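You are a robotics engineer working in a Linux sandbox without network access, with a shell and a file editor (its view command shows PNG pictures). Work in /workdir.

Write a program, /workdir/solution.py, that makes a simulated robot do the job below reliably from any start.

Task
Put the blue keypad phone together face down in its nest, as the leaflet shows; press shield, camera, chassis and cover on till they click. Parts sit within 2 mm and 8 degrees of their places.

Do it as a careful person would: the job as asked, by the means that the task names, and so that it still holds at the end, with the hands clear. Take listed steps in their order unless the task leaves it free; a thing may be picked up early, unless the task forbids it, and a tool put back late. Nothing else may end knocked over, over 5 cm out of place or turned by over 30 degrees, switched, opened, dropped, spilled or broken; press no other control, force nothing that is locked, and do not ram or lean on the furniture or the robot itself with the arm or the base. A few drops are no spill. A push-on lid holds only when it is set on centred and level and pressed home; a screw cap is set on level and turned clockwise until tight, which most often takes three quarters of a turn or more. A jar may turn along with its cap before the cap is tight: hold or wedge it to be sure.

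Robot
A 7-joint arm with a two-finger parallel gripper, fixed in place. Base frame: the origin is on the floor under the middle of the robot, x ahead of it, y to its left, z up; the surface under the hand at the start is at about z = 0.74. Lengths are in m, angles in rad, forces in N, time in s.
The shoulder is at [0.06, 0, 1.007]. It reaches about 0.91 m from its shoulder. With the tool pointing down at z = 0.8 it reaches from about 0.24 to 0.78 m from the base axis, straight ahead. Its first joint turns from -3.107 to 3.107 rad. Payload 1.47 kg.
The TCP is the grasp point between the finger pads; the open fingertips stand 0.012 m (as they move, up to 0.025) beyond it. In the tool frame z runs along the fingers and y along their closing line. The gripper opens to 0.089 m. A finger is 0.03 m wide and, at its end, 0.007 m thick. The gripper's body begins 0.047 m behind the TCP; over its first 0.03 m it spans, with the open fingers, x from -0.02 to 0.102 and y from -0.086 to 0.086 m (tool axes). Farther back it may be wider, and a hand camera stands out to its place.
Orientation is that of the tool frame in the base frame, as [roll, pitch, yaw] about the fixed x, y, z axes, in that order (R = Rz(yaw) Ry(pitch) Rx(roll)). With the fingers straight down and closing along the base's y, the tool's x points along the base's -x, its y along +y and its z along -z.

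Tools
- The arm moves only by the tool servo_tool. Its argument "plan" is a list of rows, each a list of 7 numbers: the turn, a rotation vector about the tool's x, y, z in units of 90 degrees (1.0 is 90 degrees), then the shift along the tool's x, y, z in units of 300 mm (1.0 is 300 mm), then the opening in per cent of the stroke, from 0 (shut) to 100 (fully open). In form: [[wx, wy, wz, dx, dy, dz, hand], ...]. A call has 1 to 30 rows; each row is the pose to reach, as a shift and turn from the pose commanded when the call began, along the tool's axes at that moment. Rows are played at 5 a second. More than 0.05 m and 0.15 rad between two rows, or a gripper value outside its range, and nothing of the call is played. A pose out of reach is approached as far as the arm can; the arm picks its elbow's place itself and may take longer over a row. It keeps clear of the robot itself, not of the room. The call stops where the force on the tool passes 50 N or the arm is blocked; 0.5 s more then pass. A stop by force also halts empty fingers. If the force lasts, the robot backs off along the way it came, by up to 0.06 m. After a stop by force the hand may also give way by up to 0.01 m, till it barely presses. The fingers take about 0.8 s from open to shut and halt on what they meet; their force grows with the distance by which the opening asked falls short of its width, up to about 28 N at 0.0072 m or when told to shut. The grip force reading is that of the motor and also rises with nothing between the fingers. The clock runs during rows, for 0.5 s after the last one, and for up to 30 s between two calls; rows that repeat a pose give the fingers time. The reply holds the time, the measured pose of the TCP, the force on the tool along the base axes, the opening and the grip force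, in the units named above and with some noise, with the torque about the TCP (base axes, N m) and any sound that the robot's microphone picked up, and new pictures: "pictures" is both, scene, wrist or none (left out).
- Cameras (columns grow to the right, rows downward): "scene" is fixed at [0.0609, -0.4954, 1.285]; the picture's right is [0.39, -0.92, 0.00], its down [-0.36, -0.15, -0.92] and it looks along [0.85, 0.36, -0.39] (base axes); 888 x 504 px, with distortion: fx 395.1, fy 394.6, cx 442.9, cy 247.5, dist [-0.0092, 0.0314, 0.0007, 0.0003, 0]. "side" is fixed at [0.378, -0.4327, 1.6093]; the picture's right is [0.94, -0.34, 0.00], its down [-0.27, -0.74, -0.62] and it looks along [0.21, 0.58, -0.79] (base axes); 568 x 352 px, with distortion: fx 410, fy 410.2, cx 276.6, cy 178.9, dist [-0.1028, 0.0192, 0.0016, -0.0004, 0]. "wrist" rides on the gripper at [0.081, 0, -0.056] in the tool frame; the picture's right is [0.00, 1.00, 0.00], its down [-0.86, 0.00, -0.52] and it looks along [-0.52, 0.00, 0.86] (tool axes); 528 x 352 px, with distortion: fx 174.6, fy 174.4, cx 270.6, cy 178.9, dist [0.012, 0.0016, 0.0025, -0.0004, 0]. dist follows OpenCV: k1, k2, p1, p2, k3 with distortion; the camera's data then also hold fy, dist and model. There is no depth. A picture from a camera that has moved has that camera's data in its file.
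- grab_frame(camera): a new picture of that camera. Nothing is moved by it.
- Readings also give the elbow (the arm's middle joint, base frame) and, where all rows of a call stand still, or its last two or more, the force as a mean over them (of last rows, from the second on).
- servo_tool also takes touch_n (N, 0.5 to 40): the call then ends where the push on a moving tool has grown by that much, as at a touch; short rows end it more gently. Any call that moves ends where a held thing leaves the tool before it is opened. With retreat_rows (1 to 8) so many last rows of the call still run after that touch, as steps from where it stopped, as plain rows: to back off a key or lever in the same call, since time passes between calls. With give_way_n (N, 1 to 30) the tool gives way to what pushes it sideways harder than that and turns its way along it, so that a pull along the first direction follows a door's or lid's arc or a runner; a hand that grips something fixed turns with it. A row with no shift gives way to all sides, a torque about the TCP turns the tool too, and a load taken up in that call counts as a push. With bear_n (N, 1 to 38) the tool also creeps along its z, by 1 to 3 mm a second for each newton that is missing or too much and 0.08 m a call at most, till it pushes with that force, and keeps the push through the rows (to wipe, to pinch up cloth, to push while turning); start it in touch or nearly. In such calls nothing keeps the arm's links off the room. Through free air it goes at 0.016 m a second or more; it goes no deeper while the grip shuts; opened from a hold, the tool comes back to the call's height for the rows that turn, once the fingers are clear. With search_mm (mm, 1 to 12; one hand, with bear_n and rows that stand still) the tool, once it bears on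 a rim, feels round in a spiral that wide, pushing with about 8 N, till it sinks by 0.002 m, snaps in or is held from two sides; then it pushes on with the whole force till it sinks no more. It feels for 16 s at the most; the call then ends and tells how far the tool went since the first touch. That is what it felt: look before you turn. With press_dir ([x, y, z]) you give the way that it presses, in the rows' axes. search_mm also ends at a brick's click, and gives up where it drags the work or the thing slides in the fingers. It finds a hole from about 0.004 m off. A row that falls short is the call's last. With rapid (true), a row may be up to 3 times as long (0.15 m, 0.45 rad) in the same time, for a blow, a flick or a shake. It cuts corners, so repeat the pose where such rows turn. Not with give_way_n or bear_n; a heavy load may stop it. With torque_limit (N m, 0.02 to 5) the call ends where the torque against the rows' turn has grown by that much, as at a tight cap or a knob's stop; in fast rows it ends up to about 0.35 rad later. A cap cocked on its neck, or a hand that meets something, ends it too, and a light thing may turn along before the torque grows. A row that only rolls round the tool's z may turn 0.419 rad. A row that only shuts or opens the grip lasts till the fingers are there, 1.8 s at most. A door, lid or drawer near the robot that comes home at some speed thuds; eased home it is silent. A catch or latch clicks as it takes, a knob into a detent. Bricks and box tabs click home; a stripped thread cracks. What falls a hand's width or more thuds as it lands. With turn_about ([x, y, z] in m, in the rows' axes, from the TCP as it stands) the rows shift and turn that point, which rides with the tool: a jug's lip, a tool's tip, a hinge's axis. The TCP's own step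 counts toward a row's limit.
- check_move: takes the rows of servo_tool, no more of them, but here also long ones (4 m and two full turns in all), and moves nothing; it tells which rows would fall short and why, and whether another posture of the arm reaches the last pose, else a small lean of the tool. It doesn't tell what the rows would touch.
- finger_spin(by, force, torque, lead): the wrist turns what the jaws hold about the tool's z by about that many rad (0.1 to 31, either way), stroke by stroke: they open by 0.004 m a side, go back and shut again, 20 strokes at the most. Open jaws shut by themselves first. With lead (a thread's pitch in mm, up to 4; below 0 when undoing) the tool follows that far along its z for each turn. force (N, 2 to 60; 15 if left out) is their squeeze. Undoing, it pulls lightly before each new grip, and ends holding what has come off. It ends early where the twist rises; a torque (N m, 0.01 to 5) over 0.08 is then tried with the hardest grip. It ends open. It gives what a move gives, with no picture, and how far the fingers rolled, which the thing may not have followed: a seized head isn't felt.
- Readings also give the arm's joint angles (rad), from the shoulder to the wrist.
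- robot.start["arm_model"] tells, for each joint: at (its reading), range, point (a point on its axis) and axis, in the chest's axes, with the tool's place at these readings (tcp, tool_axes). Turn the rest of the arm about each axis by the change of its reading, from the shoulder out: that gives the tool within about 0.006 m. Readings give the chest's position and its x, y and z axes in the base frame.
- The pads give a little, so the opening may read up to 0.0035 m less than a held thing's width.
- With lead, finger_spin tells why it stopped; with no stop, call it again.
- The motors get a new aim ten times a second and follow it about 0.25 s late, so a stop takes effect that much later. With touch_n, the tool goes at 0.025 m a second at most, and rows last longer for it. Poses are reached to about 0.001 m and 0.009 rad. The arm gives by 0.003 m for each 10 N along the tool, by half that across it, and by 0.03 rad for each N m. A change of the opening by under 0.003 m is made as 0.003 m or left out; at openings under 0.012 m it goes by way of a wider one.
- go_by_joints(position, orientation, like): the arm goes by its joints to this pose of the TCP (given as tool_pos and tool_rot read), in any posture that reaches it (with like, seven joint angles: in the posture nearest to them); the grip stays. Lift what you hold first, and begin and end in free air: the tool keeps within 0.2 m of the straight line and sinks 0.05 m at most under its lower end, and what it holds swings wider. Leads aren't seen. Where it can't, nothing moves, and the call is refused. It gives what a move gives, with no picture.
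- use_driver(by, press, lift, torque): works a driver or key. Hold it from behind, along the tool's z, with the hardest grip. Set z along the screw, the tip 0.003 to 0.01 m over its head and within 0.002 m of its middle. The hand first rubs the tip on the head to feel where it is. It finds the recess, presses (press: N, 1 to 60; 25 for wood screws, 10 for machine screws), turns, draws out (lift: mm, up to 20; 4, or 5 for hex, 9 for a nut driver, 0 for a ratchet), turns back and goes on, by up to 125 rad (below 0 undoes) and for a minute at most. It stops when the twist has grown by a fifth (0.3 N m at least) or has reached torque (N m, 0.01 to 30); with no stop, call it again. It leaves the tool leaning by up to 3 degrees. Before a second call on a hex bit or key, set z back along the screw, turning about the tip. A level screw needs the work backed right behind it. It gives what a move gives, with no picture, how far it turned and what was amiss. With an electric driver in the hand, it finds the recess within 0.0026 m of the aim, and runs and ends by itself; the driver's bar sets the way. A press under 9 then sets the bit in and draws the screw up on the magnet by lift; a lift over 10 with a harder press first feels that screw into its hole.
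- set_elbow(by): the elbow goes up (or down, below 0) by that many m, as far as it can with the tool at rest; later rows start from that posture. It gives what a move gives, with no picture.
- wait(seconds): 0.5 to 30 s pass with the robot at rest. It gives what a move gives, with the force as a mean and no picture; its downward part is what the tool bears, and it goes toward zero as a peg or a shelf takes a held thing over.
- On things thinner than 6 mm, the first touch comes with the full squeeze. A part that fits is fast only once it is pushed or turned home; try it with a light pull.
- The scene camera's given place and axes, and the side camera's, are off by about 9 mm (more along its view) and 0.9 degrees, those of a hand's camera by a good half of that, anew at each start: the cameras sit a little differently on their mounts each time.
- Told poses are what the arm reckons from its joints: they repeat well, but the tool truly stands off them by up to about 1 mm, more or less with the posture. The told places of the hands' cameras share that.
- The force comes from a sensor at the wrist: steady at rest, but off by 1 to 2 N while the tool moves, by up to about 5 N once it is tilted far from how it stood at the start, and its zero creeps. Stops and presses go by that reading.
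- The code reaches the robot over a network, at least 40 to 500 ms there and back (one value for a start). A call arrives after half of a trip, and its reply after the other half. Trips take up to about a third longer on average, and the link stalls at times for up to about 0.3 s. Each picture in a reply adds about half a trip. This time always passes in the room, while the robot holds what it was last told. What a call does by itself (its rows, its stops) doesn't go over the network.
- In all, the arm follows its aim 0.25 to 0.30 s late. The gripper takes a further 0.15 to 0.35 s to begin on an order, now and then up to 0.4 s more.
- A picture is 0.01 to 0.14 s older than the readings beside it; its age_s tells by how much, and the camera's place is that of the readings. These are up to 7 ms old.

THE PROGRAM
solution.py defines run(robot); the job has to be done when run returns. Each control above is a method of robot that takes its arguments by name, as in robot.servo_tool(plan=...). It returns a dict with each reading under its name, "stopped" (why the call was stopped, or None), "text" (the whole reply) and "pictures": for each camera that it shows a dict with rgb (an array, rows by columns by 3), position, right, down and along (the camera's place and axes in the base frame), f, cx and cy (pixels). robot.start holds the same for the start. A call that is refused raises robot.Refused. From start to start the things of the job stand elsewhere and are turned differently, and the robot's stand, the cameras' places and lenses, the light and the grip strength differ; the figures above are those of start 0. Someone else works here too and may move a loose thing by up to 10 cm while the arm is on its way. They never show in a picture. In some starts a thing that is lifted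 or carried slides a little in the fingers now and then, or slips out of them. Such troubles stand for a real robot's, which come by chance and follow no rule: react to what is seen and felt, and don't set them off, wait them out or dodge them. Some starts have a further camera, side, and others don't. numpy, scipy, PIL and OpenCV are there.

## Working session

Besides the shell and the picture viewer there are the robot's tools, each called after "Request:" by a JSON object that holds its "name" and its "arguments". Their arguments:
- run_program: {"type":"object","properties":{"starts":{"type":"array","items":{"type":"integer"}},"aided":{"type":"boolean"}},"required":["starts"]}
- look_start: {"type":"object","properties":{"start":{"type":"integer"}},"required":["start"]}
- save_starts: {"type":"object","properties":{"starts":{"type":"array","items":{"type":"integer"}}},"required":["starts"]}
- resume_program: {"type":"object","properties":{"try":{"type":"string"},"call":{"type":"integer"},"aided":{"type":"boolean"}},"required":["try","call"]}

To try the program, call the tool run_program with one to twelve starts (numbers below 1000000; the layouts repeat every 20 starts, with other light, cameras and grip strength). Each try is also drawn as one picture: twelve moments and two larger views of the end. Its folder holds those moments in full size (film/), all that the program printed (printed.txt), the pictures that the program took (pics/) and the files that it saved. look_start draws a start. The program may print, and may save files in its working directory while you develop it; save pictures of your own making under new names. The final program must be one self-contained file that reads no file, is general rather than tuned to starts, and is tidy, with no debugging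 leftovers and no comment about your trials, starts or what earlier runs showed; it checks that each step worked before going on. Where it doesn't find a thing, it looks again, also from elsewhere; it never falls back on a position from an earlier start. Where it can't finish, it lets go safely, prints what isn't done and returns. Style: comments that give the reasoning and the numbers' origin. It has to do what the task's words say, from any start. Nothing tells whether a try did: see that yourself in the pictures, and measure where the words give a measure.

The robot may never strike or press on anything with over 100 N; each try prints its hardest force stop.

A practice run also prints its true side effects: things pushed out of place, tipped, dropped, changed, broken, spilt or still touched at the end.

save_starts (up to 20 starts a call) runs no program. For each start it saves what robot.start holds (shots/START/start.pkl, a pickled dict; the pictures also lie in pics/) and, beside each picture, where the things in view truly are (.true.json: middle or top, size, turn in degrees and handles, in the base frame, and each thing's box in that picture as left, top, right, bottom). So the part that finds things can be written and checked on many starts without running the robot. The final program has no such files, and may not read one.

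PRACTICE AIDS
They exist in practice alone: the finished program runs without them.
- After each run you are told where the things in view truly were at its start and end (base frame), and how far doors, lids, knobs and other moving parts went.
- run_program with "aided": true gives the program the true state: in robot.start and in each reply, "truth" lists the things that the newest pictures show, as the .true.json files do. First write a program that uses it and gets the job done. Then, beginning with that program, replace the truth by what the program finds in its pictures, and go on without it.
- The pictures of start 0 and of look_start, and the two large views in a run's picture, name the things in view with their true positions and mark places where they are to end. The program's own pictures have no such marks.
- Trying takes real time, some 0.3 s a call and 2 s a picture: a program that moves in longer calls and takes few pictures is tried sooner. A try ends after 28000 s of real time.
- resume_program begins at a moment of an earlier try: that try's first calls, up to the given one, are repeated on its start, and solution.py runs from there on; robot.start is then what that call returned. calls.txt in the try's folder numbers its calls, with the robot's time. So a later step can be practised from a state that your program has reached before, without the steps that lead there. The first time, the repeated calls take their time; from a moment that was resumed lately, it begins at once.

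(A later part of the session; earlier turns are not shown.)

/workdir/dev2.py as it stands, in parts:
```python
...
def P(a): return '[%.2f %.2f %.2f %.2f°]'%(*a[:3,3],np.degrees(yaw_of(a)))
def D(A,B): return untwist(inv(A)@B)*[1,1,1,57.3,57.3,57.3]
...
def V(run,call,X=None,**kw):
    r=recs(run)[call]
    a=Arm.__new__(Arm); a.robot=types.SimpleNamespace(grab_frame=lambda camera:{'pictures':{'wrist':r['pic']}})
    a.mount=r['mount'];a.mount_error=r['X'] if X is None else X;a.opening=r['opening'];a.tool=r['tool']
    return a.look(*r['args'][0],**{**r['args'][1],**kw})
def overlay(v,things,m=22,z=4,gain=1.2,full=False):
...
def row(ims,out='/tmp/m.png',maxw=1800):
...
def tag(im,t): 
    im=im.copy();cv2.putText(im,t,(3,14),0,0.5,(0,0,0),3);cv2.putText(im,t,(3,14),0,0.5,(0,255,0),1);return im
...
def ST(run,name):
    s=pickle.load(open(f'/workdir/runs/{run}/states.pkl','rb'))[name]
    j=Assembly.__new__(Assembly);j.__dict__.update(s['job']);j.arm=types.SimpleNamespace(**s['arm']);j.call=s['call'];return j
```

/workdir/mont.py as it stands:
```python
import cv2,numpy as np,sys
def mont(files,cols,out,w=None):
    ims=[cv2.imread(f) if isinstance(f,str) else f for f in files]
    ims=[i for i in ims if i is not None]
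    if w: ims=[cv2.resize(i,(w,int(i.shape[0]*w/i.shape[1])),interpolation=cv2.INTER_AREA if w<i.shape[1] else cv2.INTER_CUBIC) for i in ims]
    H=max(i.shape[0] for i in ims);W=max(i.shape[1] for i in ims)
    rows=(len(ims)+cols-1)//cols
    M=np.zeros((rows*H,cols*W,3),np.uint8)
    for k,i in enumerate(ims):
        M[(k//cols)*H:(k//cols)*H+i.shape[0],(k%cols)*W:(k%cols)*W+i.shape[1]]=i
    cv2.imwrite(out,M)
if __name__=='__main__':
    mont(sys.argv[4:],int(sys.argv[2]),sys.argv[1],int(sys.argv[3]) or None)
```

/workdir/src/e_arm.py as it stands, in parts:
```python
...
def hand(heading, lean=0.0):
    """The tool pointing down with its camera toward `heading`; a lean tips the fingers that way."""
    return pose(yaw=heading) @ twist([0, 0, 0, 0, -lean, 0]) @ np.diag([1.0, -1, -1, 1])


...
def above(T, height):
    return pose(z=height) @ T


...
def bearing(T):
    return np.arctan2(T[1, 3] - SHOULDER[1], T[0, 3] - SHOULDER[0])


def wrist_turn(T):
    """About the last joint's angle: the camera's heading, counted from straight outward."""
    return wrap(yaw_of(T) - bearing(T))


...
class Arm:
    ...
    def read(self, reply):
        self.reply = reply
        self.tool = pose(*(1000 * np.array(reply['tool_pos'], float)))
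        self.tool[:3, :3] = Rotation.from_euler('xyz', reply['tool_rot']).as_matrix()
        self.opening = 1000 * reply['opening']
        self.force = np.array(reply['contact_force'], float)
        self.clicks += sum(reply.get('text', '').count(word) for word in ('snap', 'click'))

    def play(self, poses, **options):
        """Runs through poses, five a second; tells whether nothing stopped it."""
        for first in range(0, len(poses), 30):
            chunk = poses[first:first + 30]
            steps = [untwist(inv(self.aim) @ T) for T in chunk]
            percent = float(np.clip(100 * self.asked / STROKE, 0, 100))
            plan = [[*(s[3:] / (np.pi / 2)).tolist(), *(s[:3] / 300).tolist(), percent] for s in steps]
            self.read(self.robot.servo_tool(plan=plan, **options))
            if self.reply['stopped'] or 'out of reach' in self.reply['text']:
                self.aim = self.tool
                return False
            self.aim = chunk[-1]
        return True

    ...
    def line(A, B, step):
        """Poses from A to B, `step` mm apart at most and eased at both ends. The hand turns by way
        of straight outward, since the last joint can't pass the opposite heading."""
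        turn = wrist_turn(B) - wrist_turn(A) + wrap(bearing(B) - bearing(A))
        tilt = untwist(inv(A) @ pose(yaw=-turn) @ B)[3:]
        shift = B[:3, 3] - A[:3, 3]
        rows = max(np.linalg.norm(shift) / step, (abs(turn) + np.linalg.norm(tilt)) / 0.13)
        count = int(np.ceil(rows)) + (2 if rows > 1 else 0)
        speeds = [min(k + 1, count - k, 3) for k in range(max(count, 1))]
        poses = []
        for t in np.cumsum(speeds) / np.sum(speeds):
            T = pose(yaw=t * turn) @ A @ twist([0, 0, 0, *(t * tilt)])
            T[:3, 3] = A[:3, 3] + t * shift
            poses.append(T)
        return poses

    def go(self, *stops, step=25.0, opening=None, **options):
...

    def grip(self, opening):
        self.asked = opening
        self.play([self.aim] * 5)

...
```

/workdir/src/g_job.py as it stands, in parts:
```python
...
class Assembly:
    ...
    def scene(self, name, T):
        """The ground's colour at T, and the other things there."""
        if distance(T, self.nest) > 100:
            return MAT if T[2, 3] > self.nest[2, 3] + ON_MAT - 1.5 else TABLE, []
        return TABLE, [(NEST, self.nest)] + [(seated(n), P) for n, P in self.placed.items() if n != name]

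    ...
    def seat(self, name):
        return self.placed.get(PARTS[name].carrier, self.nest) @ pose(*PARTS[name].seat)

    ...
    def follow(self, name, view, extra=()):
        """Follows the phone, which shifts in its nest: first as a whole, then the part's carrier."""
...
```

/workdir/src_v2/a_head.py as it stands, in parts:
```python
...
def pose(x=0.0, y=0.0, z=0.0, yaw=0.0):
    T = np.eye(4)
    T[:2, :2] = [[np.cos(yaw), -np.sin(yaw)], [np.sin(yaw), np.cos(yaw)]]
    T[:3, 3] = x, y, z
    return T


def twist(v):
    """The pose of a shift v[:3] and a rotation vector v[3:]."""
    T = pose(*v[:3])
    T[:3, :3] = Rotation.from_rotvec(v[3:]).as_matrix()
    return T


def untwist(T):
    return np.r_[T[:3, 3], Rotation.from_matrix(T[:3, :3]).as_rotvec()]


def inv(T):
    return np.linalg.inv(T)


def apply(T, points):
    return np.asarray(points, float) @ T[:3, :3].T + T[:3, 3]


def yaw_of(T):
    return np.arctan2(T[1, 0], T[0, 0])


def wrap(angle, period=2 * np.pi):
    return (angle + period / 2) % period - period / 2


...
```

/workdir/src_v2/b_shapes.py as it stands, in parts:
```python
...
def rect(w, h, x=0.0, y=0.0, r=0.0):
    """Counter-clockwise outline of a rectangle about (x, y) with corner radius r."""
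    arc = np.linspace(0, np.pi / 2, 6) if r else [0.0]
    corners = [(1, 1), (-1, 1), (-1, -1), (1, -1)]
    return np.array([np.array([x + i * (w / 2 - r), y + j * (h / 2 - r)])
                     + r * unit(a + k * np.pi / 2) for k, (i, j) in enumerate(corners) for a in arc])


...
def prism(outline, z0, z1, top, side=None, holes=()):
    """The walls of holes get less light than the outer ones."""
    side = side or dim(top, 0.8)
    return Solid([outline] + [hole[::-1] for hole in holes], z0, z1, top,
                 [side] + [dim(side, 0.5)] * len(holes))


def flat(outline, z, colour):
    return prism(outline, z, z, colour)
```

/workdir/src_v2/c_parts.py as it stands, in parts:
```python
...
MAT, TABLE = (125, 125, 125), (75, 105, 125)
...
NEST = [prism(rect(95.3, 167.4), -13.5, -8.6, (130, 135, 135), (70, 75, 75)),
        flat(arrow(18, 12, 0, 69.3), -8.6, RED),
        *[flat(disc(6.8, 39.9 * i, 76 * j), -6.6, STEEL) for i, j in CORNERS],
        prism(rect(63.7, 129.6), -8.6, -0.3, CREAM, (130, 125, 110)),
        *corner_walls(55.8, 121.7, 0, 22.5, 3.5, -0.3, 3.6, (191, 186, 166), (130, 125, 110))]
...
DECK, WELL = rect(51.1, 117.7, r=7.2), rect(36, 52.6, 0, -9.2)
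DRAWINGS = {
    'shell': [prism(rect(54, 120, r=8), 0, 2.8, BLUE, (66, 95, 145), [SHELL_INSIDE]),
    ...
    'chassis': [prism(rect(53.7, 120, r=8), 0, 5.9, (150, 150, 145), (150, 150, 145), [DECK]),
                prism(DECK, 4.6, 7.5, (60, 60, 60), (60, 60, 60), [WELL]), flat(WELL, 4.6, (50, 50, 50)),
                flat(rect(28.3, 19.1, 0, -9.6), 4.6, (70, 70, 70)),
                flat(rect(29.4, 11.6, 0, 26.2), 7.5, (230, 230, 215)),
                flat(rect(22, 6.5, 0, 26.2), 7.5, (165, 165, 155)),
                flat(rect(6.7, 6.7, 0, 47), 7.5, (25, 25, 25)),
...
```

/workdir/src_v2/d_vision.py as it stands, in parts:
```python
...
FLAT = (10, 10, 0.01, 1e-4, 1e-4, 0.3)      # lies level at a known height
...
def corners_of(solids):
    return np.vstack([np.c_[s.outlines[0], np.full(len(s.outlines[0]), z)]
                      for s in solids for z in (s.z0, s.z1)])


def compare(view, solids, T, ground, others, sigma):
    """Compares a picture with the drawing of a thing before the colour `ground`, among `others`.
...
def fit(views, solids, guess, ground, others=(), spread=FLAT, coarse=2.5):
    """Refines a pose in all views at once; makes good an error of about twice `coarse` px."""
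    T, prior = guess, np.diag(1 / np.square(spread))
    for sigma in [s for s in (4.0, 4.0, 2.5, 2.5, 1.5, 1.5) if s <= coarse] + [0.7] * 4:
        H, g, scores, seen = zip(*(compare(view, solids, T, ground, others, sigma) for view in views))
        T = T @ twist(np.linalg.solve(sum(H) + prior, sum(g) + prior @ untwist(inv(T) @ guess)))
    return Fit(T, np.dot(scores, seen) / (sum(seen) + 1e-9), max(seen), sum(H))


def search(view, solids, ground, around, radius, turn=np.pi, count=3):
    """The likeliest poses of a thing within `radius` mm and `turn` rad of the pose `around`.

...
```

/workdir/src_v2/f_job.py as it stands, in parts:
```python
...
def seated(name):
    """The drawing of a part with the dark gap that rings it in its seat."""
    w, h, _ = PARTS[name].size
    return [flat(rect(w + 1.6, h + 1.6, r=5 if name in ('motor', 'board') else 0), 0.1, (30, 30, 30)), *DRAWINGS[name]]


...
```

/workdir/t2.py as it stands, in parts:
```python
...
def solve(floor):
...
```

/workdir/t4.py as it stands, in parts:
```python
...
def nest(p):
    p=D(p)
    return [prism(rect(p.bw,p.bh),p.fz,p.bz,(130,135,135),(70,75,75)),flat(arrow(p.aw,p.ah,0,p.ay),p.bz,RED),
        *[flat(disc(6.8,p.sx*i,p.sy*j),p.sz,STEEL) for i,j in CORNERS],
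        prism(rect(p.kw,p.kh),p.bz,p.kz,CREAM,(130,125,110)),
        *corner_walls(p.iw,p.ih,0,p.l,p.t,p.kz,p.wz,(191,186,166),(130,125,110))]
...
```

View /tmp/m.png

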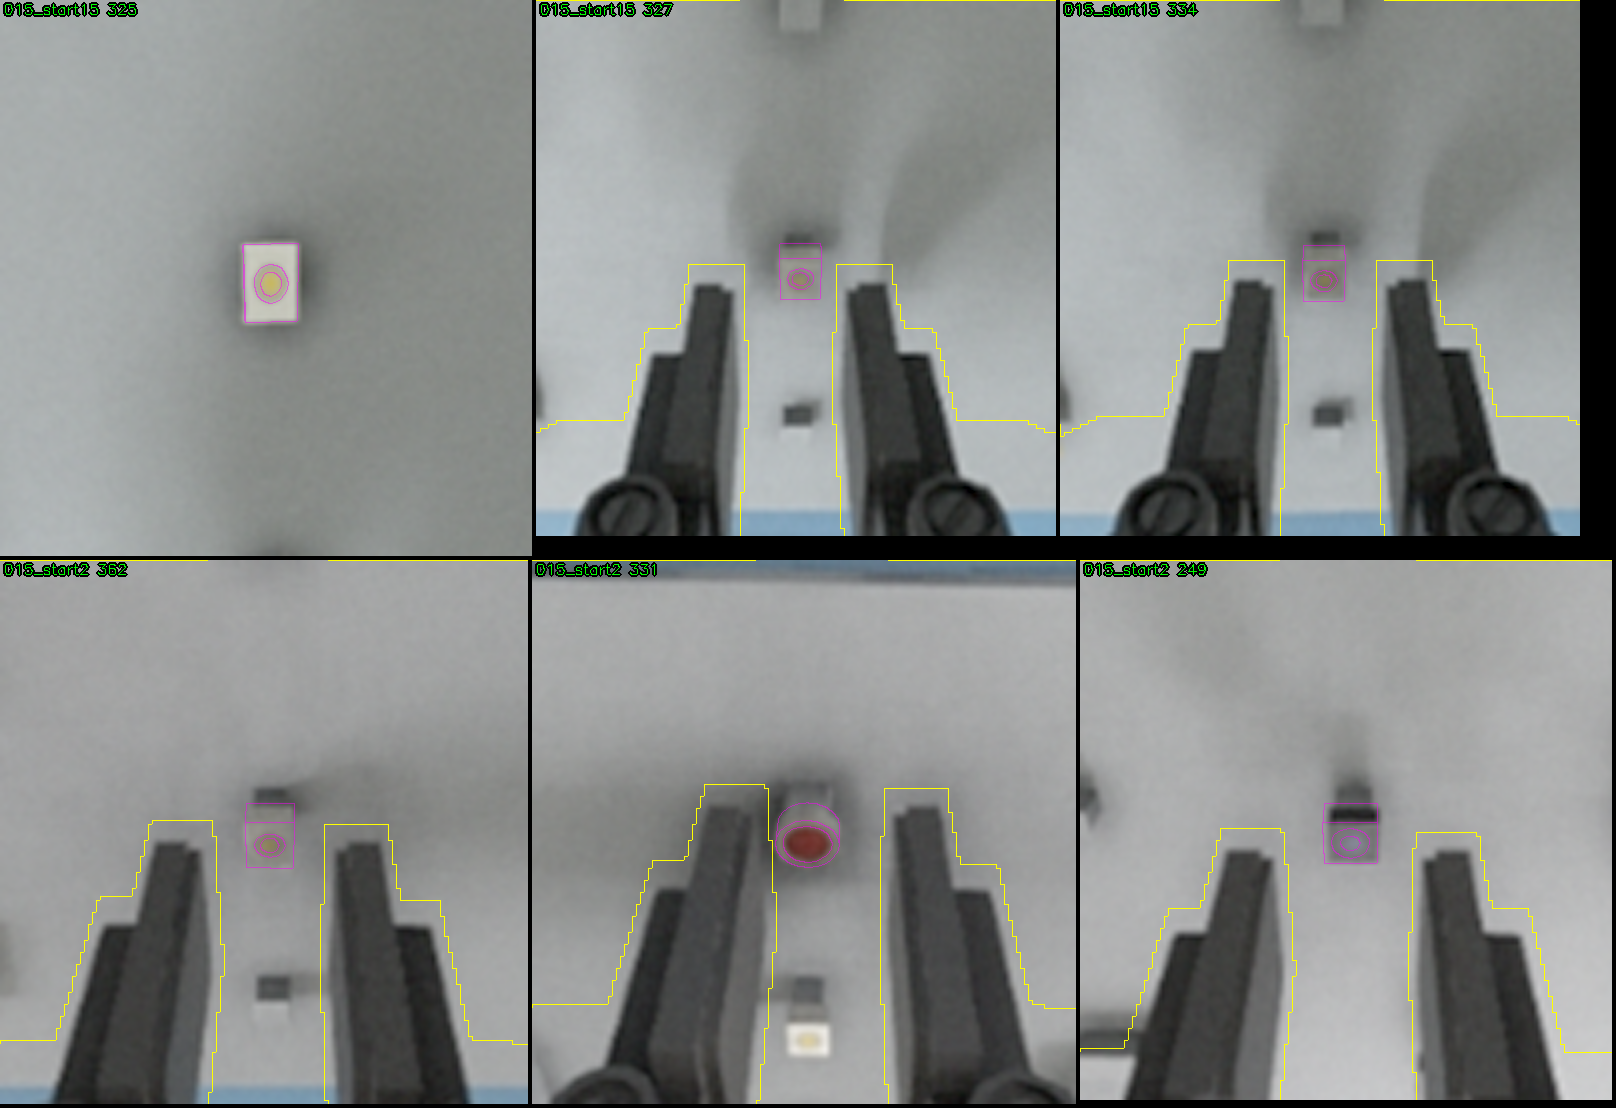

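```bash
cd /workdir && cat > /tmp/a.py <<'E'
import sys;sys.path.insert(0,'/workdir')
from dev2 import *
ims=[]
for run,c,n in (('015_start2',507,'battery'),('015_start19',294,'motor')):
    v=V(run,c);j=ST(run,n)
    th=[(seated(k),T) for k,T in reversed(j.placed.items())]
    ims.append(tag(overlay(v,th,m=60,z=2.5),f'{run} {c} before'))
    for k in range(3): j.follow(n,v)
    th=[(seated(k),T) for k,T in reversed(j.placed.items())]
    ims.append(tag(overlay(v,th,m=60,z=2.5),f'{run} {c} after'))
row(ims)
E
python /tmp/a.py
```

```text
  whole 0.34 0.31 [-1.06  1.39 -0.18]
  carrier 0.33 0.3 [-0.02  0.08 -0.  ] in nest [-0.2   0.94 -0.18]
  whole 0.35 0.3 [0.   0.03 0.03]
  carrier 0.33 0.3 [-0.   -0.05 -0.01] in nest [-0.21  0.92 -0.17]
  whole 0.34 0.3 [ 0.    0.02 -0.02]
  carrier 0.33 0.3 [-0.01  0.02  0.01] in nest [-0.22  0.97 -0.17]
  whole 0.36 0.3 [-0.91 -0.94  0.04]
  carrier 0.49 0.29 [-0.29  0.03  0.22] in nest [-0.75 -1.   -0.19]
  whole 0.46 0.3 [-0.07 -0.02 -0.13]
  carrier 0.47 0.29 [0.05 0.03 0.18] in nest [-0.77 -0.99 -0.14]
  whole 0.45 0.3 [0.01 0.   0.02]
  carrier 0.46 0.29 [0.01 0.02 0.06] in nest [-0.74 -0.97 -0.06]
```

View /tmp/m.png

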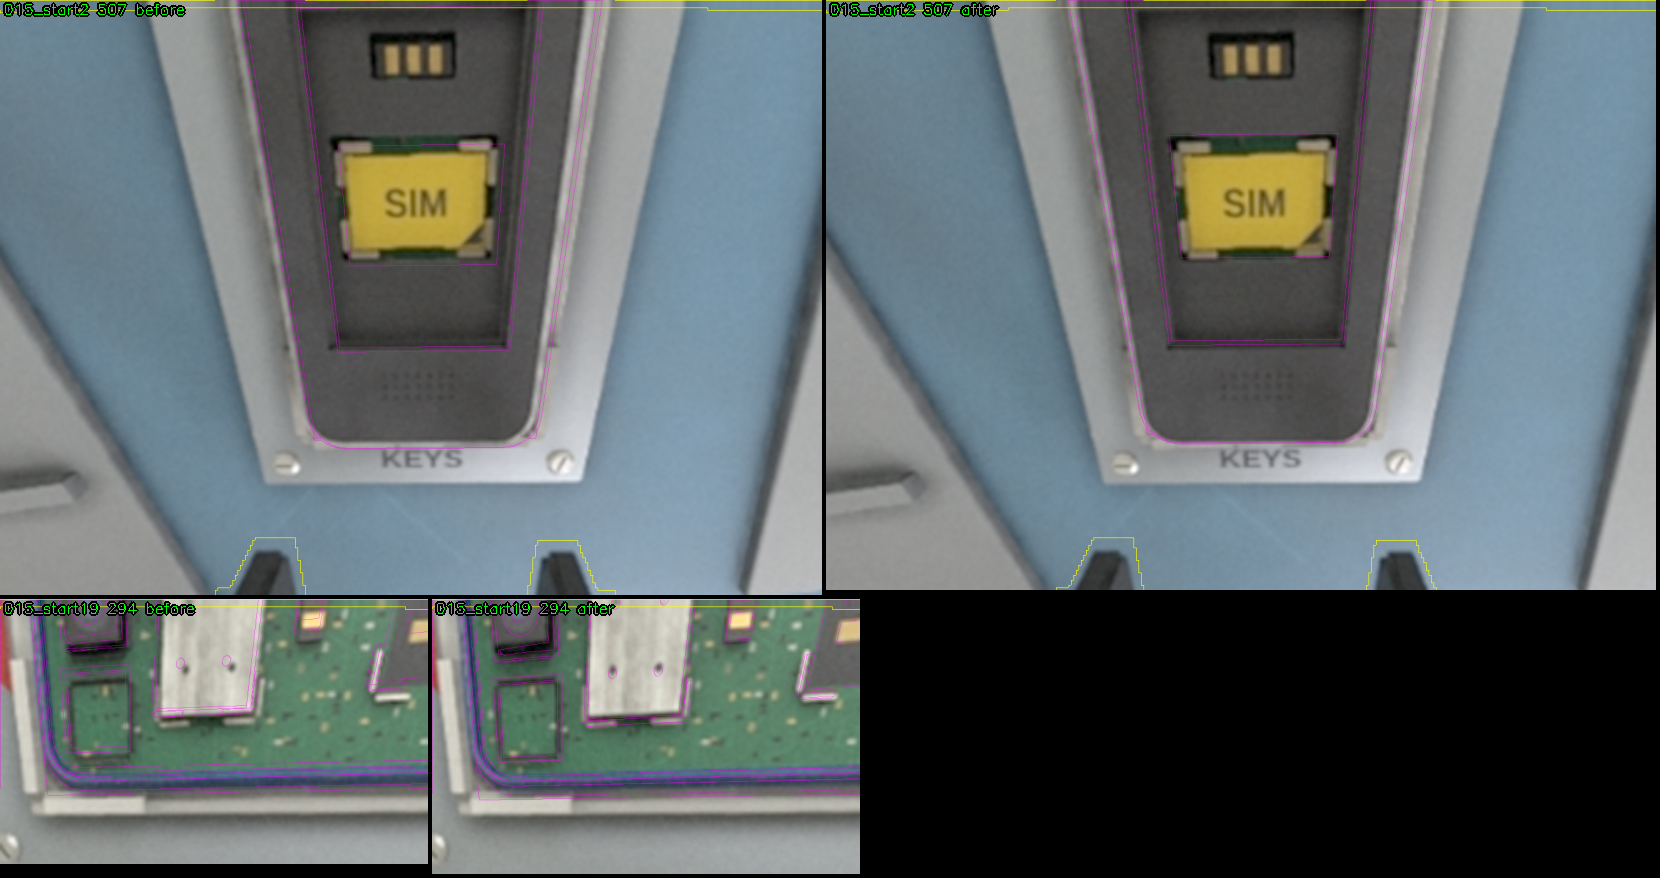

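```bash
cd /workdir && python - <<'E'
def sub(p,a,b):
    s=open(p).read();assert s.count(a)==1,(p,a,s.count(a));open(p,'w').write(s.replace(a,b))
sub('src/c_parts.py',"""                prism(DECK, 4.6, 7.5, (60, 60, 60), (60, 60, 60), [WELL]), flat(WELL, 4.6, (50, 50, 50)),
                flat(rect(28.3, 19.1, 0, -9.6), 4.6, (70, 70, 70)),
""","""                prism(DECK, 4.6, 7.5, (60, 60, 60), (60, 60, 60), [WELL]),
                prism(WELL, 3.8, 4.6, (50, 50, 50), None, WINDOWS),
                flat(WELL, 0.1, (70, 70, 70)),
""")
sub('src/c_parts.py',"""DRAWINGS = {""","""WINDOWS = [rect(28.3, 19.1, 0, -9.6), rect(13.2, 5.6, 0, 11.1)]
DRAWINGS = {""")
sub('src/d_vision.py','''    """Refines a pose in all views at once; makes good an error of about twice `coarse` px."""
    T, prior = guess, np.diag(1 / np.square(spread))
    for sigma in [s for s in (4.0, 4.0, 2.5, 2.5, 1.5, 1.5) if s <= coarse] + [0.7] * 4:
        H, g, scores, seen = zip(*(compare(view, solids, T, ground, others, sigma) for view in views))
        T = T @ twist(np.linalg.solve(sum(H) + prior, sum(g) + prior @ untwist(inv(T) @ guess)))
''','''    """Refines a pose in all views at once; makes good an error of about twice `coarse` px."""
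    T, prior, corners = guess, np.diag(1 / np.square(spread)), corners_of(solids[:1])
    for sigma in [s for s in (7.0, 4.0, 2.5, 1.5) if s <= coarse] + [0.7]:
        for _ in range(6):
            H, g, scores, seen = zip(*(compare(view, solids, T, ground, others, sigma) for view in views))
            step = twist(np.linalg.solve(sum(H) + prior, sum(g) + prior @ untwist(inv(T) @ guess)))
            T = T @ step
            if np.abs(apply(step, corners) - corners).max() < 0.05 * sigma ** 1.5:
                break
''')
sub('src/e_arm.py','''        """Poses from A to B, `step` mm apart at most and eased at both ends. The hand turns by way
        of straight outward, since the last joint can't pass the opposite heading."""
        turn = wrist_turn(B) - wrist_turn(A) + wrap(bearing(B) - bearing(A))
        tilt = untwist(inv(A) @ pose(yaw=-turn) @ B)[3:]
        shift = B[:3, 3] - A[:3, 3]
        rows = max(np.linalg.norm(shift) / step, (abs(turn) + np.linalg.norm(tilt)) / 0.13)
        count = int(np.ceil(rows)) + (2 if rows > 1 else 0)
        speeds = [min(k + 1, count - k, 3) for k in range(max(count, 1))]
        poses = []
        for t in np.cumsum(speeds) / np.sum(speeds):
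            T = pose(yaw=t * turn) @ A @ twist([0, 0, 0, *(t * tilt)])
            T[:3, 3] = A[:3, 3] + t * shift
            poses.append(T)
        return poses
''','''        """Poses from A to B, `step` mm apart at most and eased at both ends. The hand turns by way
        of straight outward, since the last joint can't pass the opposite heading."""
        turn = wrist_turn(B) - wrist_turn(A) + wrap(bearing(B) - bearing(A))
        start = np.r_[A[:3, 3], tilt_of(A)]
        change = np.r_[B[:3, 3], tilt_of(B)] - start
        rows = max(np.linalg.norm(change[:3]) / step, (abs(turn) + np.linalg.norm(change[3:])) / 0.13)
        count = int(np.ceil(rows)) + (2 if rows > 1 else 0)
        speeds = [min(k + 1, count - k, 3) for k in range(max(count, 1))]
        return [twist(start + t * change) @ hand(heading_of(A) + t * turn)
                for t in np.cumsum(speeds) / np.sum(speeds)]
''')
sub('src/e_arm.py','''def wrist_turn(T):
    """About the last joint's angle: the camera's heading, counted from straight outward."""
    return wrap(yaw_of(T) - bearing(T))
''','''def tilt_of(T):
    """The level rotation vector that takes straight down into the tool's z."""
    return np.cross([0, 0, -1], T[:3, 2]) / np.sinc(np.arccos(min(-T[2, 2], 1)) / np.pi)


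def heading_of(T):
    return yaw_of(twist([0, 0, 0, *-tilt_of(T)]) @ T)


def wrist_turn(T):
    """About the last joint's angle: the camera's heading, counted from straight outward."""
    return wrap(heading_of(T) - bearing(T))
''')
sub('src/e_arm.py','''    def grip(self, opening):''','''    def rise(self, height):
        """Straight up from a touch. Under load the pose commanded lies beyond the one read, by
        0.35 mm a newton, so the aim is taken anew in free air."""
        self.aim = self.tool
        self.play(self.line(self.aim, above(self.aim, height + 0.35 * max(self.force[2], 0)), 3) * 1)
        self.aim = self.tool

    def grip(self, opening):''')
s=open('src/e_arm.py').read()
s=s.replace("""        self.aim = self.tool
        self.play(self.line(self.aim, above(self.aim, height + 0.35 * max(self.force[2], 0)), 3) * 1)
""","""        self.aim = self.tool
        poses = self.line(self.aim, above(self.aim, height + 0.35 * max(self.force[2], 0)), 3)
        self.play(poses + poses[-1:])
""")
open('src/e_arm.py','w').write(s)
E
cat > /tmp/a.py <<'E'
import sys;sys.path.insert(0,'/workdir')
from dev2 import *
for run,c,n in (('015_start2',507,'battery'),('015_start2',530,'battery'),('015_start2',547,'cover')):
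    v=V(run,c);j=ST(run,n)
    t=time.time();j.follow(n,v);print(time.time()-t)
v=V('015_start2',465);j=ST('015_start2','chassis');f=fit([v],DRAWINGS['chassis'],j.spots['chassis'],MAT);print(f.score,P(f.pose))
v=V('015_start2',494);T=above(j.seat('chassis'),1.1);f=fit([v],seated('chassis'),T,*j.scene('chassis',T),FLAT,1.5);print(f.score,D(T,f.pose))
ims=[overlay(v,[(seated('chassis'),f.pose)]+j.scene('chassis',T)[1])]
v=V('015_start2',507);j=ST('015_start2','battery');j.follow('battery',v)
ims.append(overlay(v,[(seated(k),T) for k,T in reversed(j.placed.items())]))
row(ims)
rng=np.random.default_rng(0)
for run,c in (('015_start7',11),('015_start7',13),('015_start2',13),('015_start2',11),('015_start15',5)):
    v=V(run,c);j=ST(run,'shell');out=[]
    t=time.time()
    for k in range(8):
        A=j.nest@pose(*rng.uniform(-15,15,2),rng.uniform(-8,8),rng.uniform(-.03,.03))
        sc,T=search(v,NEST,TABLE,A,40,.15)[0]
        out.append([round(fit([v],NEST,T,TABLE,spread=(20,20,20,1e-4,1e-4,.3),coarse=cc).score,2) for cc in (4,7)])
    print(run,c,out,time.time()-t)
E
python /tmp/a.py
```

```text
  whole 0.45 0.31 [-0.99  0.45 -0.24]
  carrier 0.44 0.31 [-0.04  0.59  0.03] in nest [-0.14  0.52 -0.2 ]
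2.4414560794830322
  whole 0.28 0.48 [-1.15  1.28  0.  ]Traceback (most recent call last):
  File "/tmp/a.py", line 5, in <module>
    t=time.time();j.follow(n,v);print(time.time()-t)
                  ~~~~~~~~^^^^^
  File "<string>", line 234, in follow
dev2.Hitch: the phone does not look as it should
```

View /tmp/m.png

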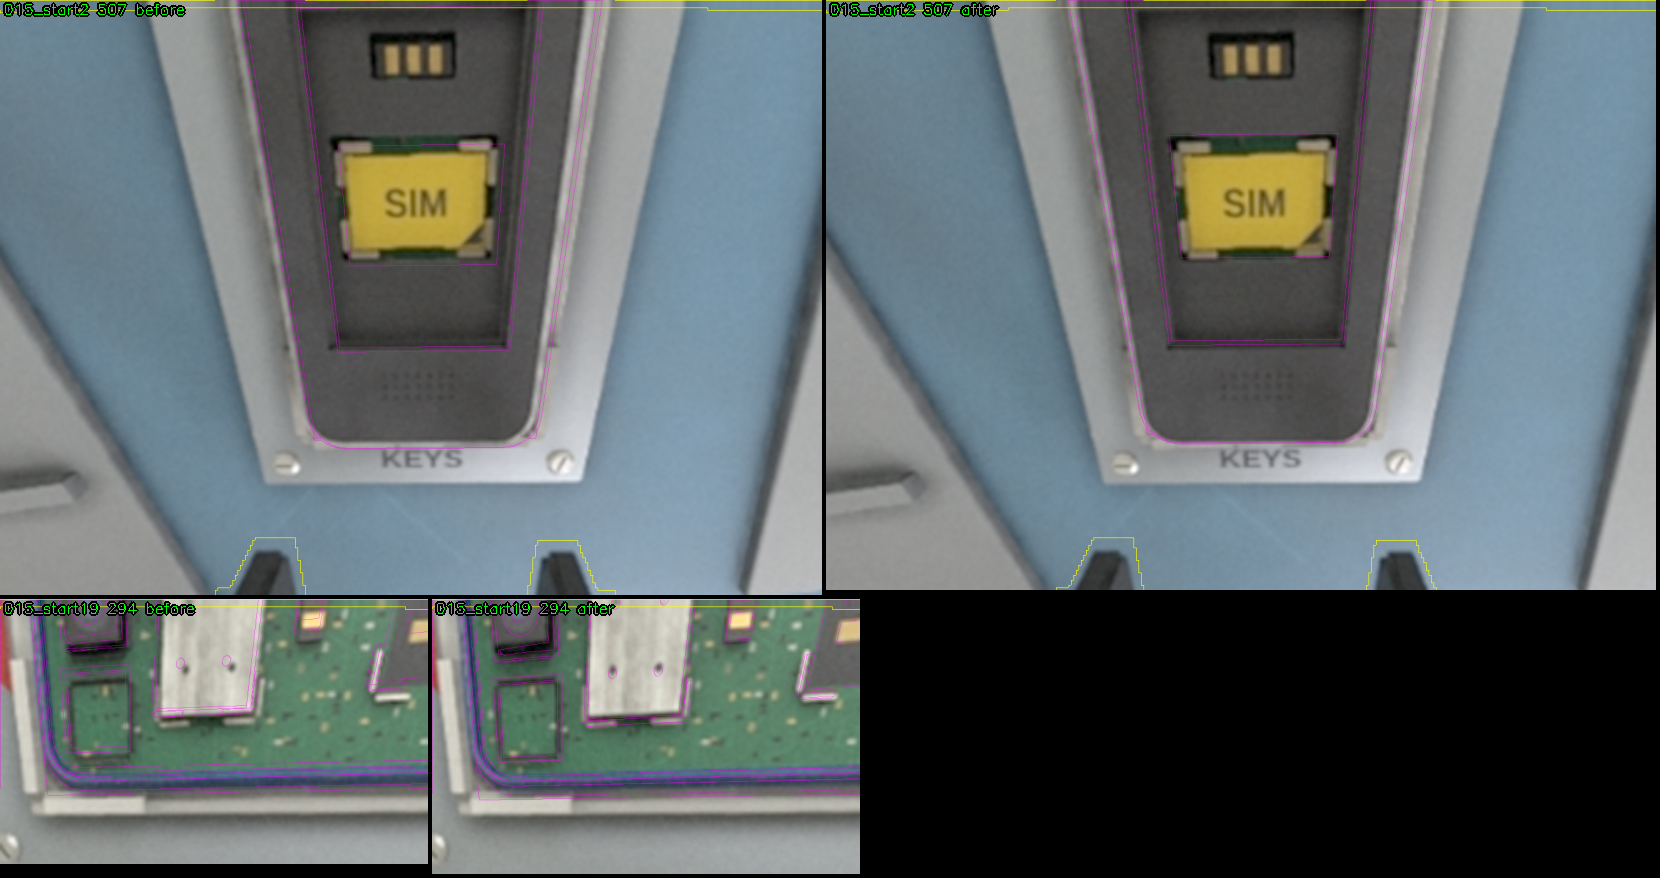

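```bash
cd /workdir && sed -i "s/('015_start2',530,'battery'),//" /tmp/a.py && python /tmp/a.py
```

```text
  whole 0.45 0.31 [-0.99  0.45 -0.24]
  carrier 0.44 0.31 [-0.04  0.59  0.03] in nest [-0.14  0.52 -0.2 ]
2.4543814659118652
  whole 0.63 1.0 [-0.07 -0.55 -0.  ]
  carrier 0.63 1.0 [ 0.   -0.05 -0.01] in nest [-0.34 -0.44 -0.21]
1.2527172565460205
0.7877207986583851 [485.76 306.99 752.56 -81.25°]
0.6128475659917666 [ 0.74  0.37 -0.01 -0.   -0.   -0.73]
  whole 0.45 0.31 [-0.99  0.45 -0.24]
  carrier 0.44 0.31 [-0.04  0.59  0.03] in nest [-0.14  0.52 -0.2 ]
015_start7 11 [[0.7, 0.7], [0.7, 0.7], [0.41, 0.7], [0.41, 0.7], [0.7, 0.7], [0.4, 0.7], [0.27, 0.7], [0.41, 0.7]] 14.075031042098999
015_start7 13 [[0.67, 0.67], [0.15, 0.15], [0.67, 0.67], [0.67, 0.67], [0.17, 0.67], [0.67, 0.67], [0.67, 0.67], [0.67, 0.67]] 12.732842922210693
015_start2 13 [[0.7, 0.7], [0.7, 0.7], [0.7, 0.7], [0.55, 0.7], [0.7, 0.7], [0.13, 0.13], [0.12, 0.13], [0.17, 0.13]] 14.479387044906616
015_start2 11 [[0.72, 0.72], [0.72, 0.72], [0.72, 0.72], [0.72, 0.72], [0.72, 0.72], [0.72, 0.72], [0.72, 0.72], [0.72, 0.72]] 12.187297105789185
015_start15 5 [[0.78, 0.78], [0.78, 0.78], [0.78, 0.78], [0.78, 0.78], [0.78, 0.78], [0.78, 0.78], [0.78, 0.78], [0.78, 0.78]] 5.671380281448364
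```

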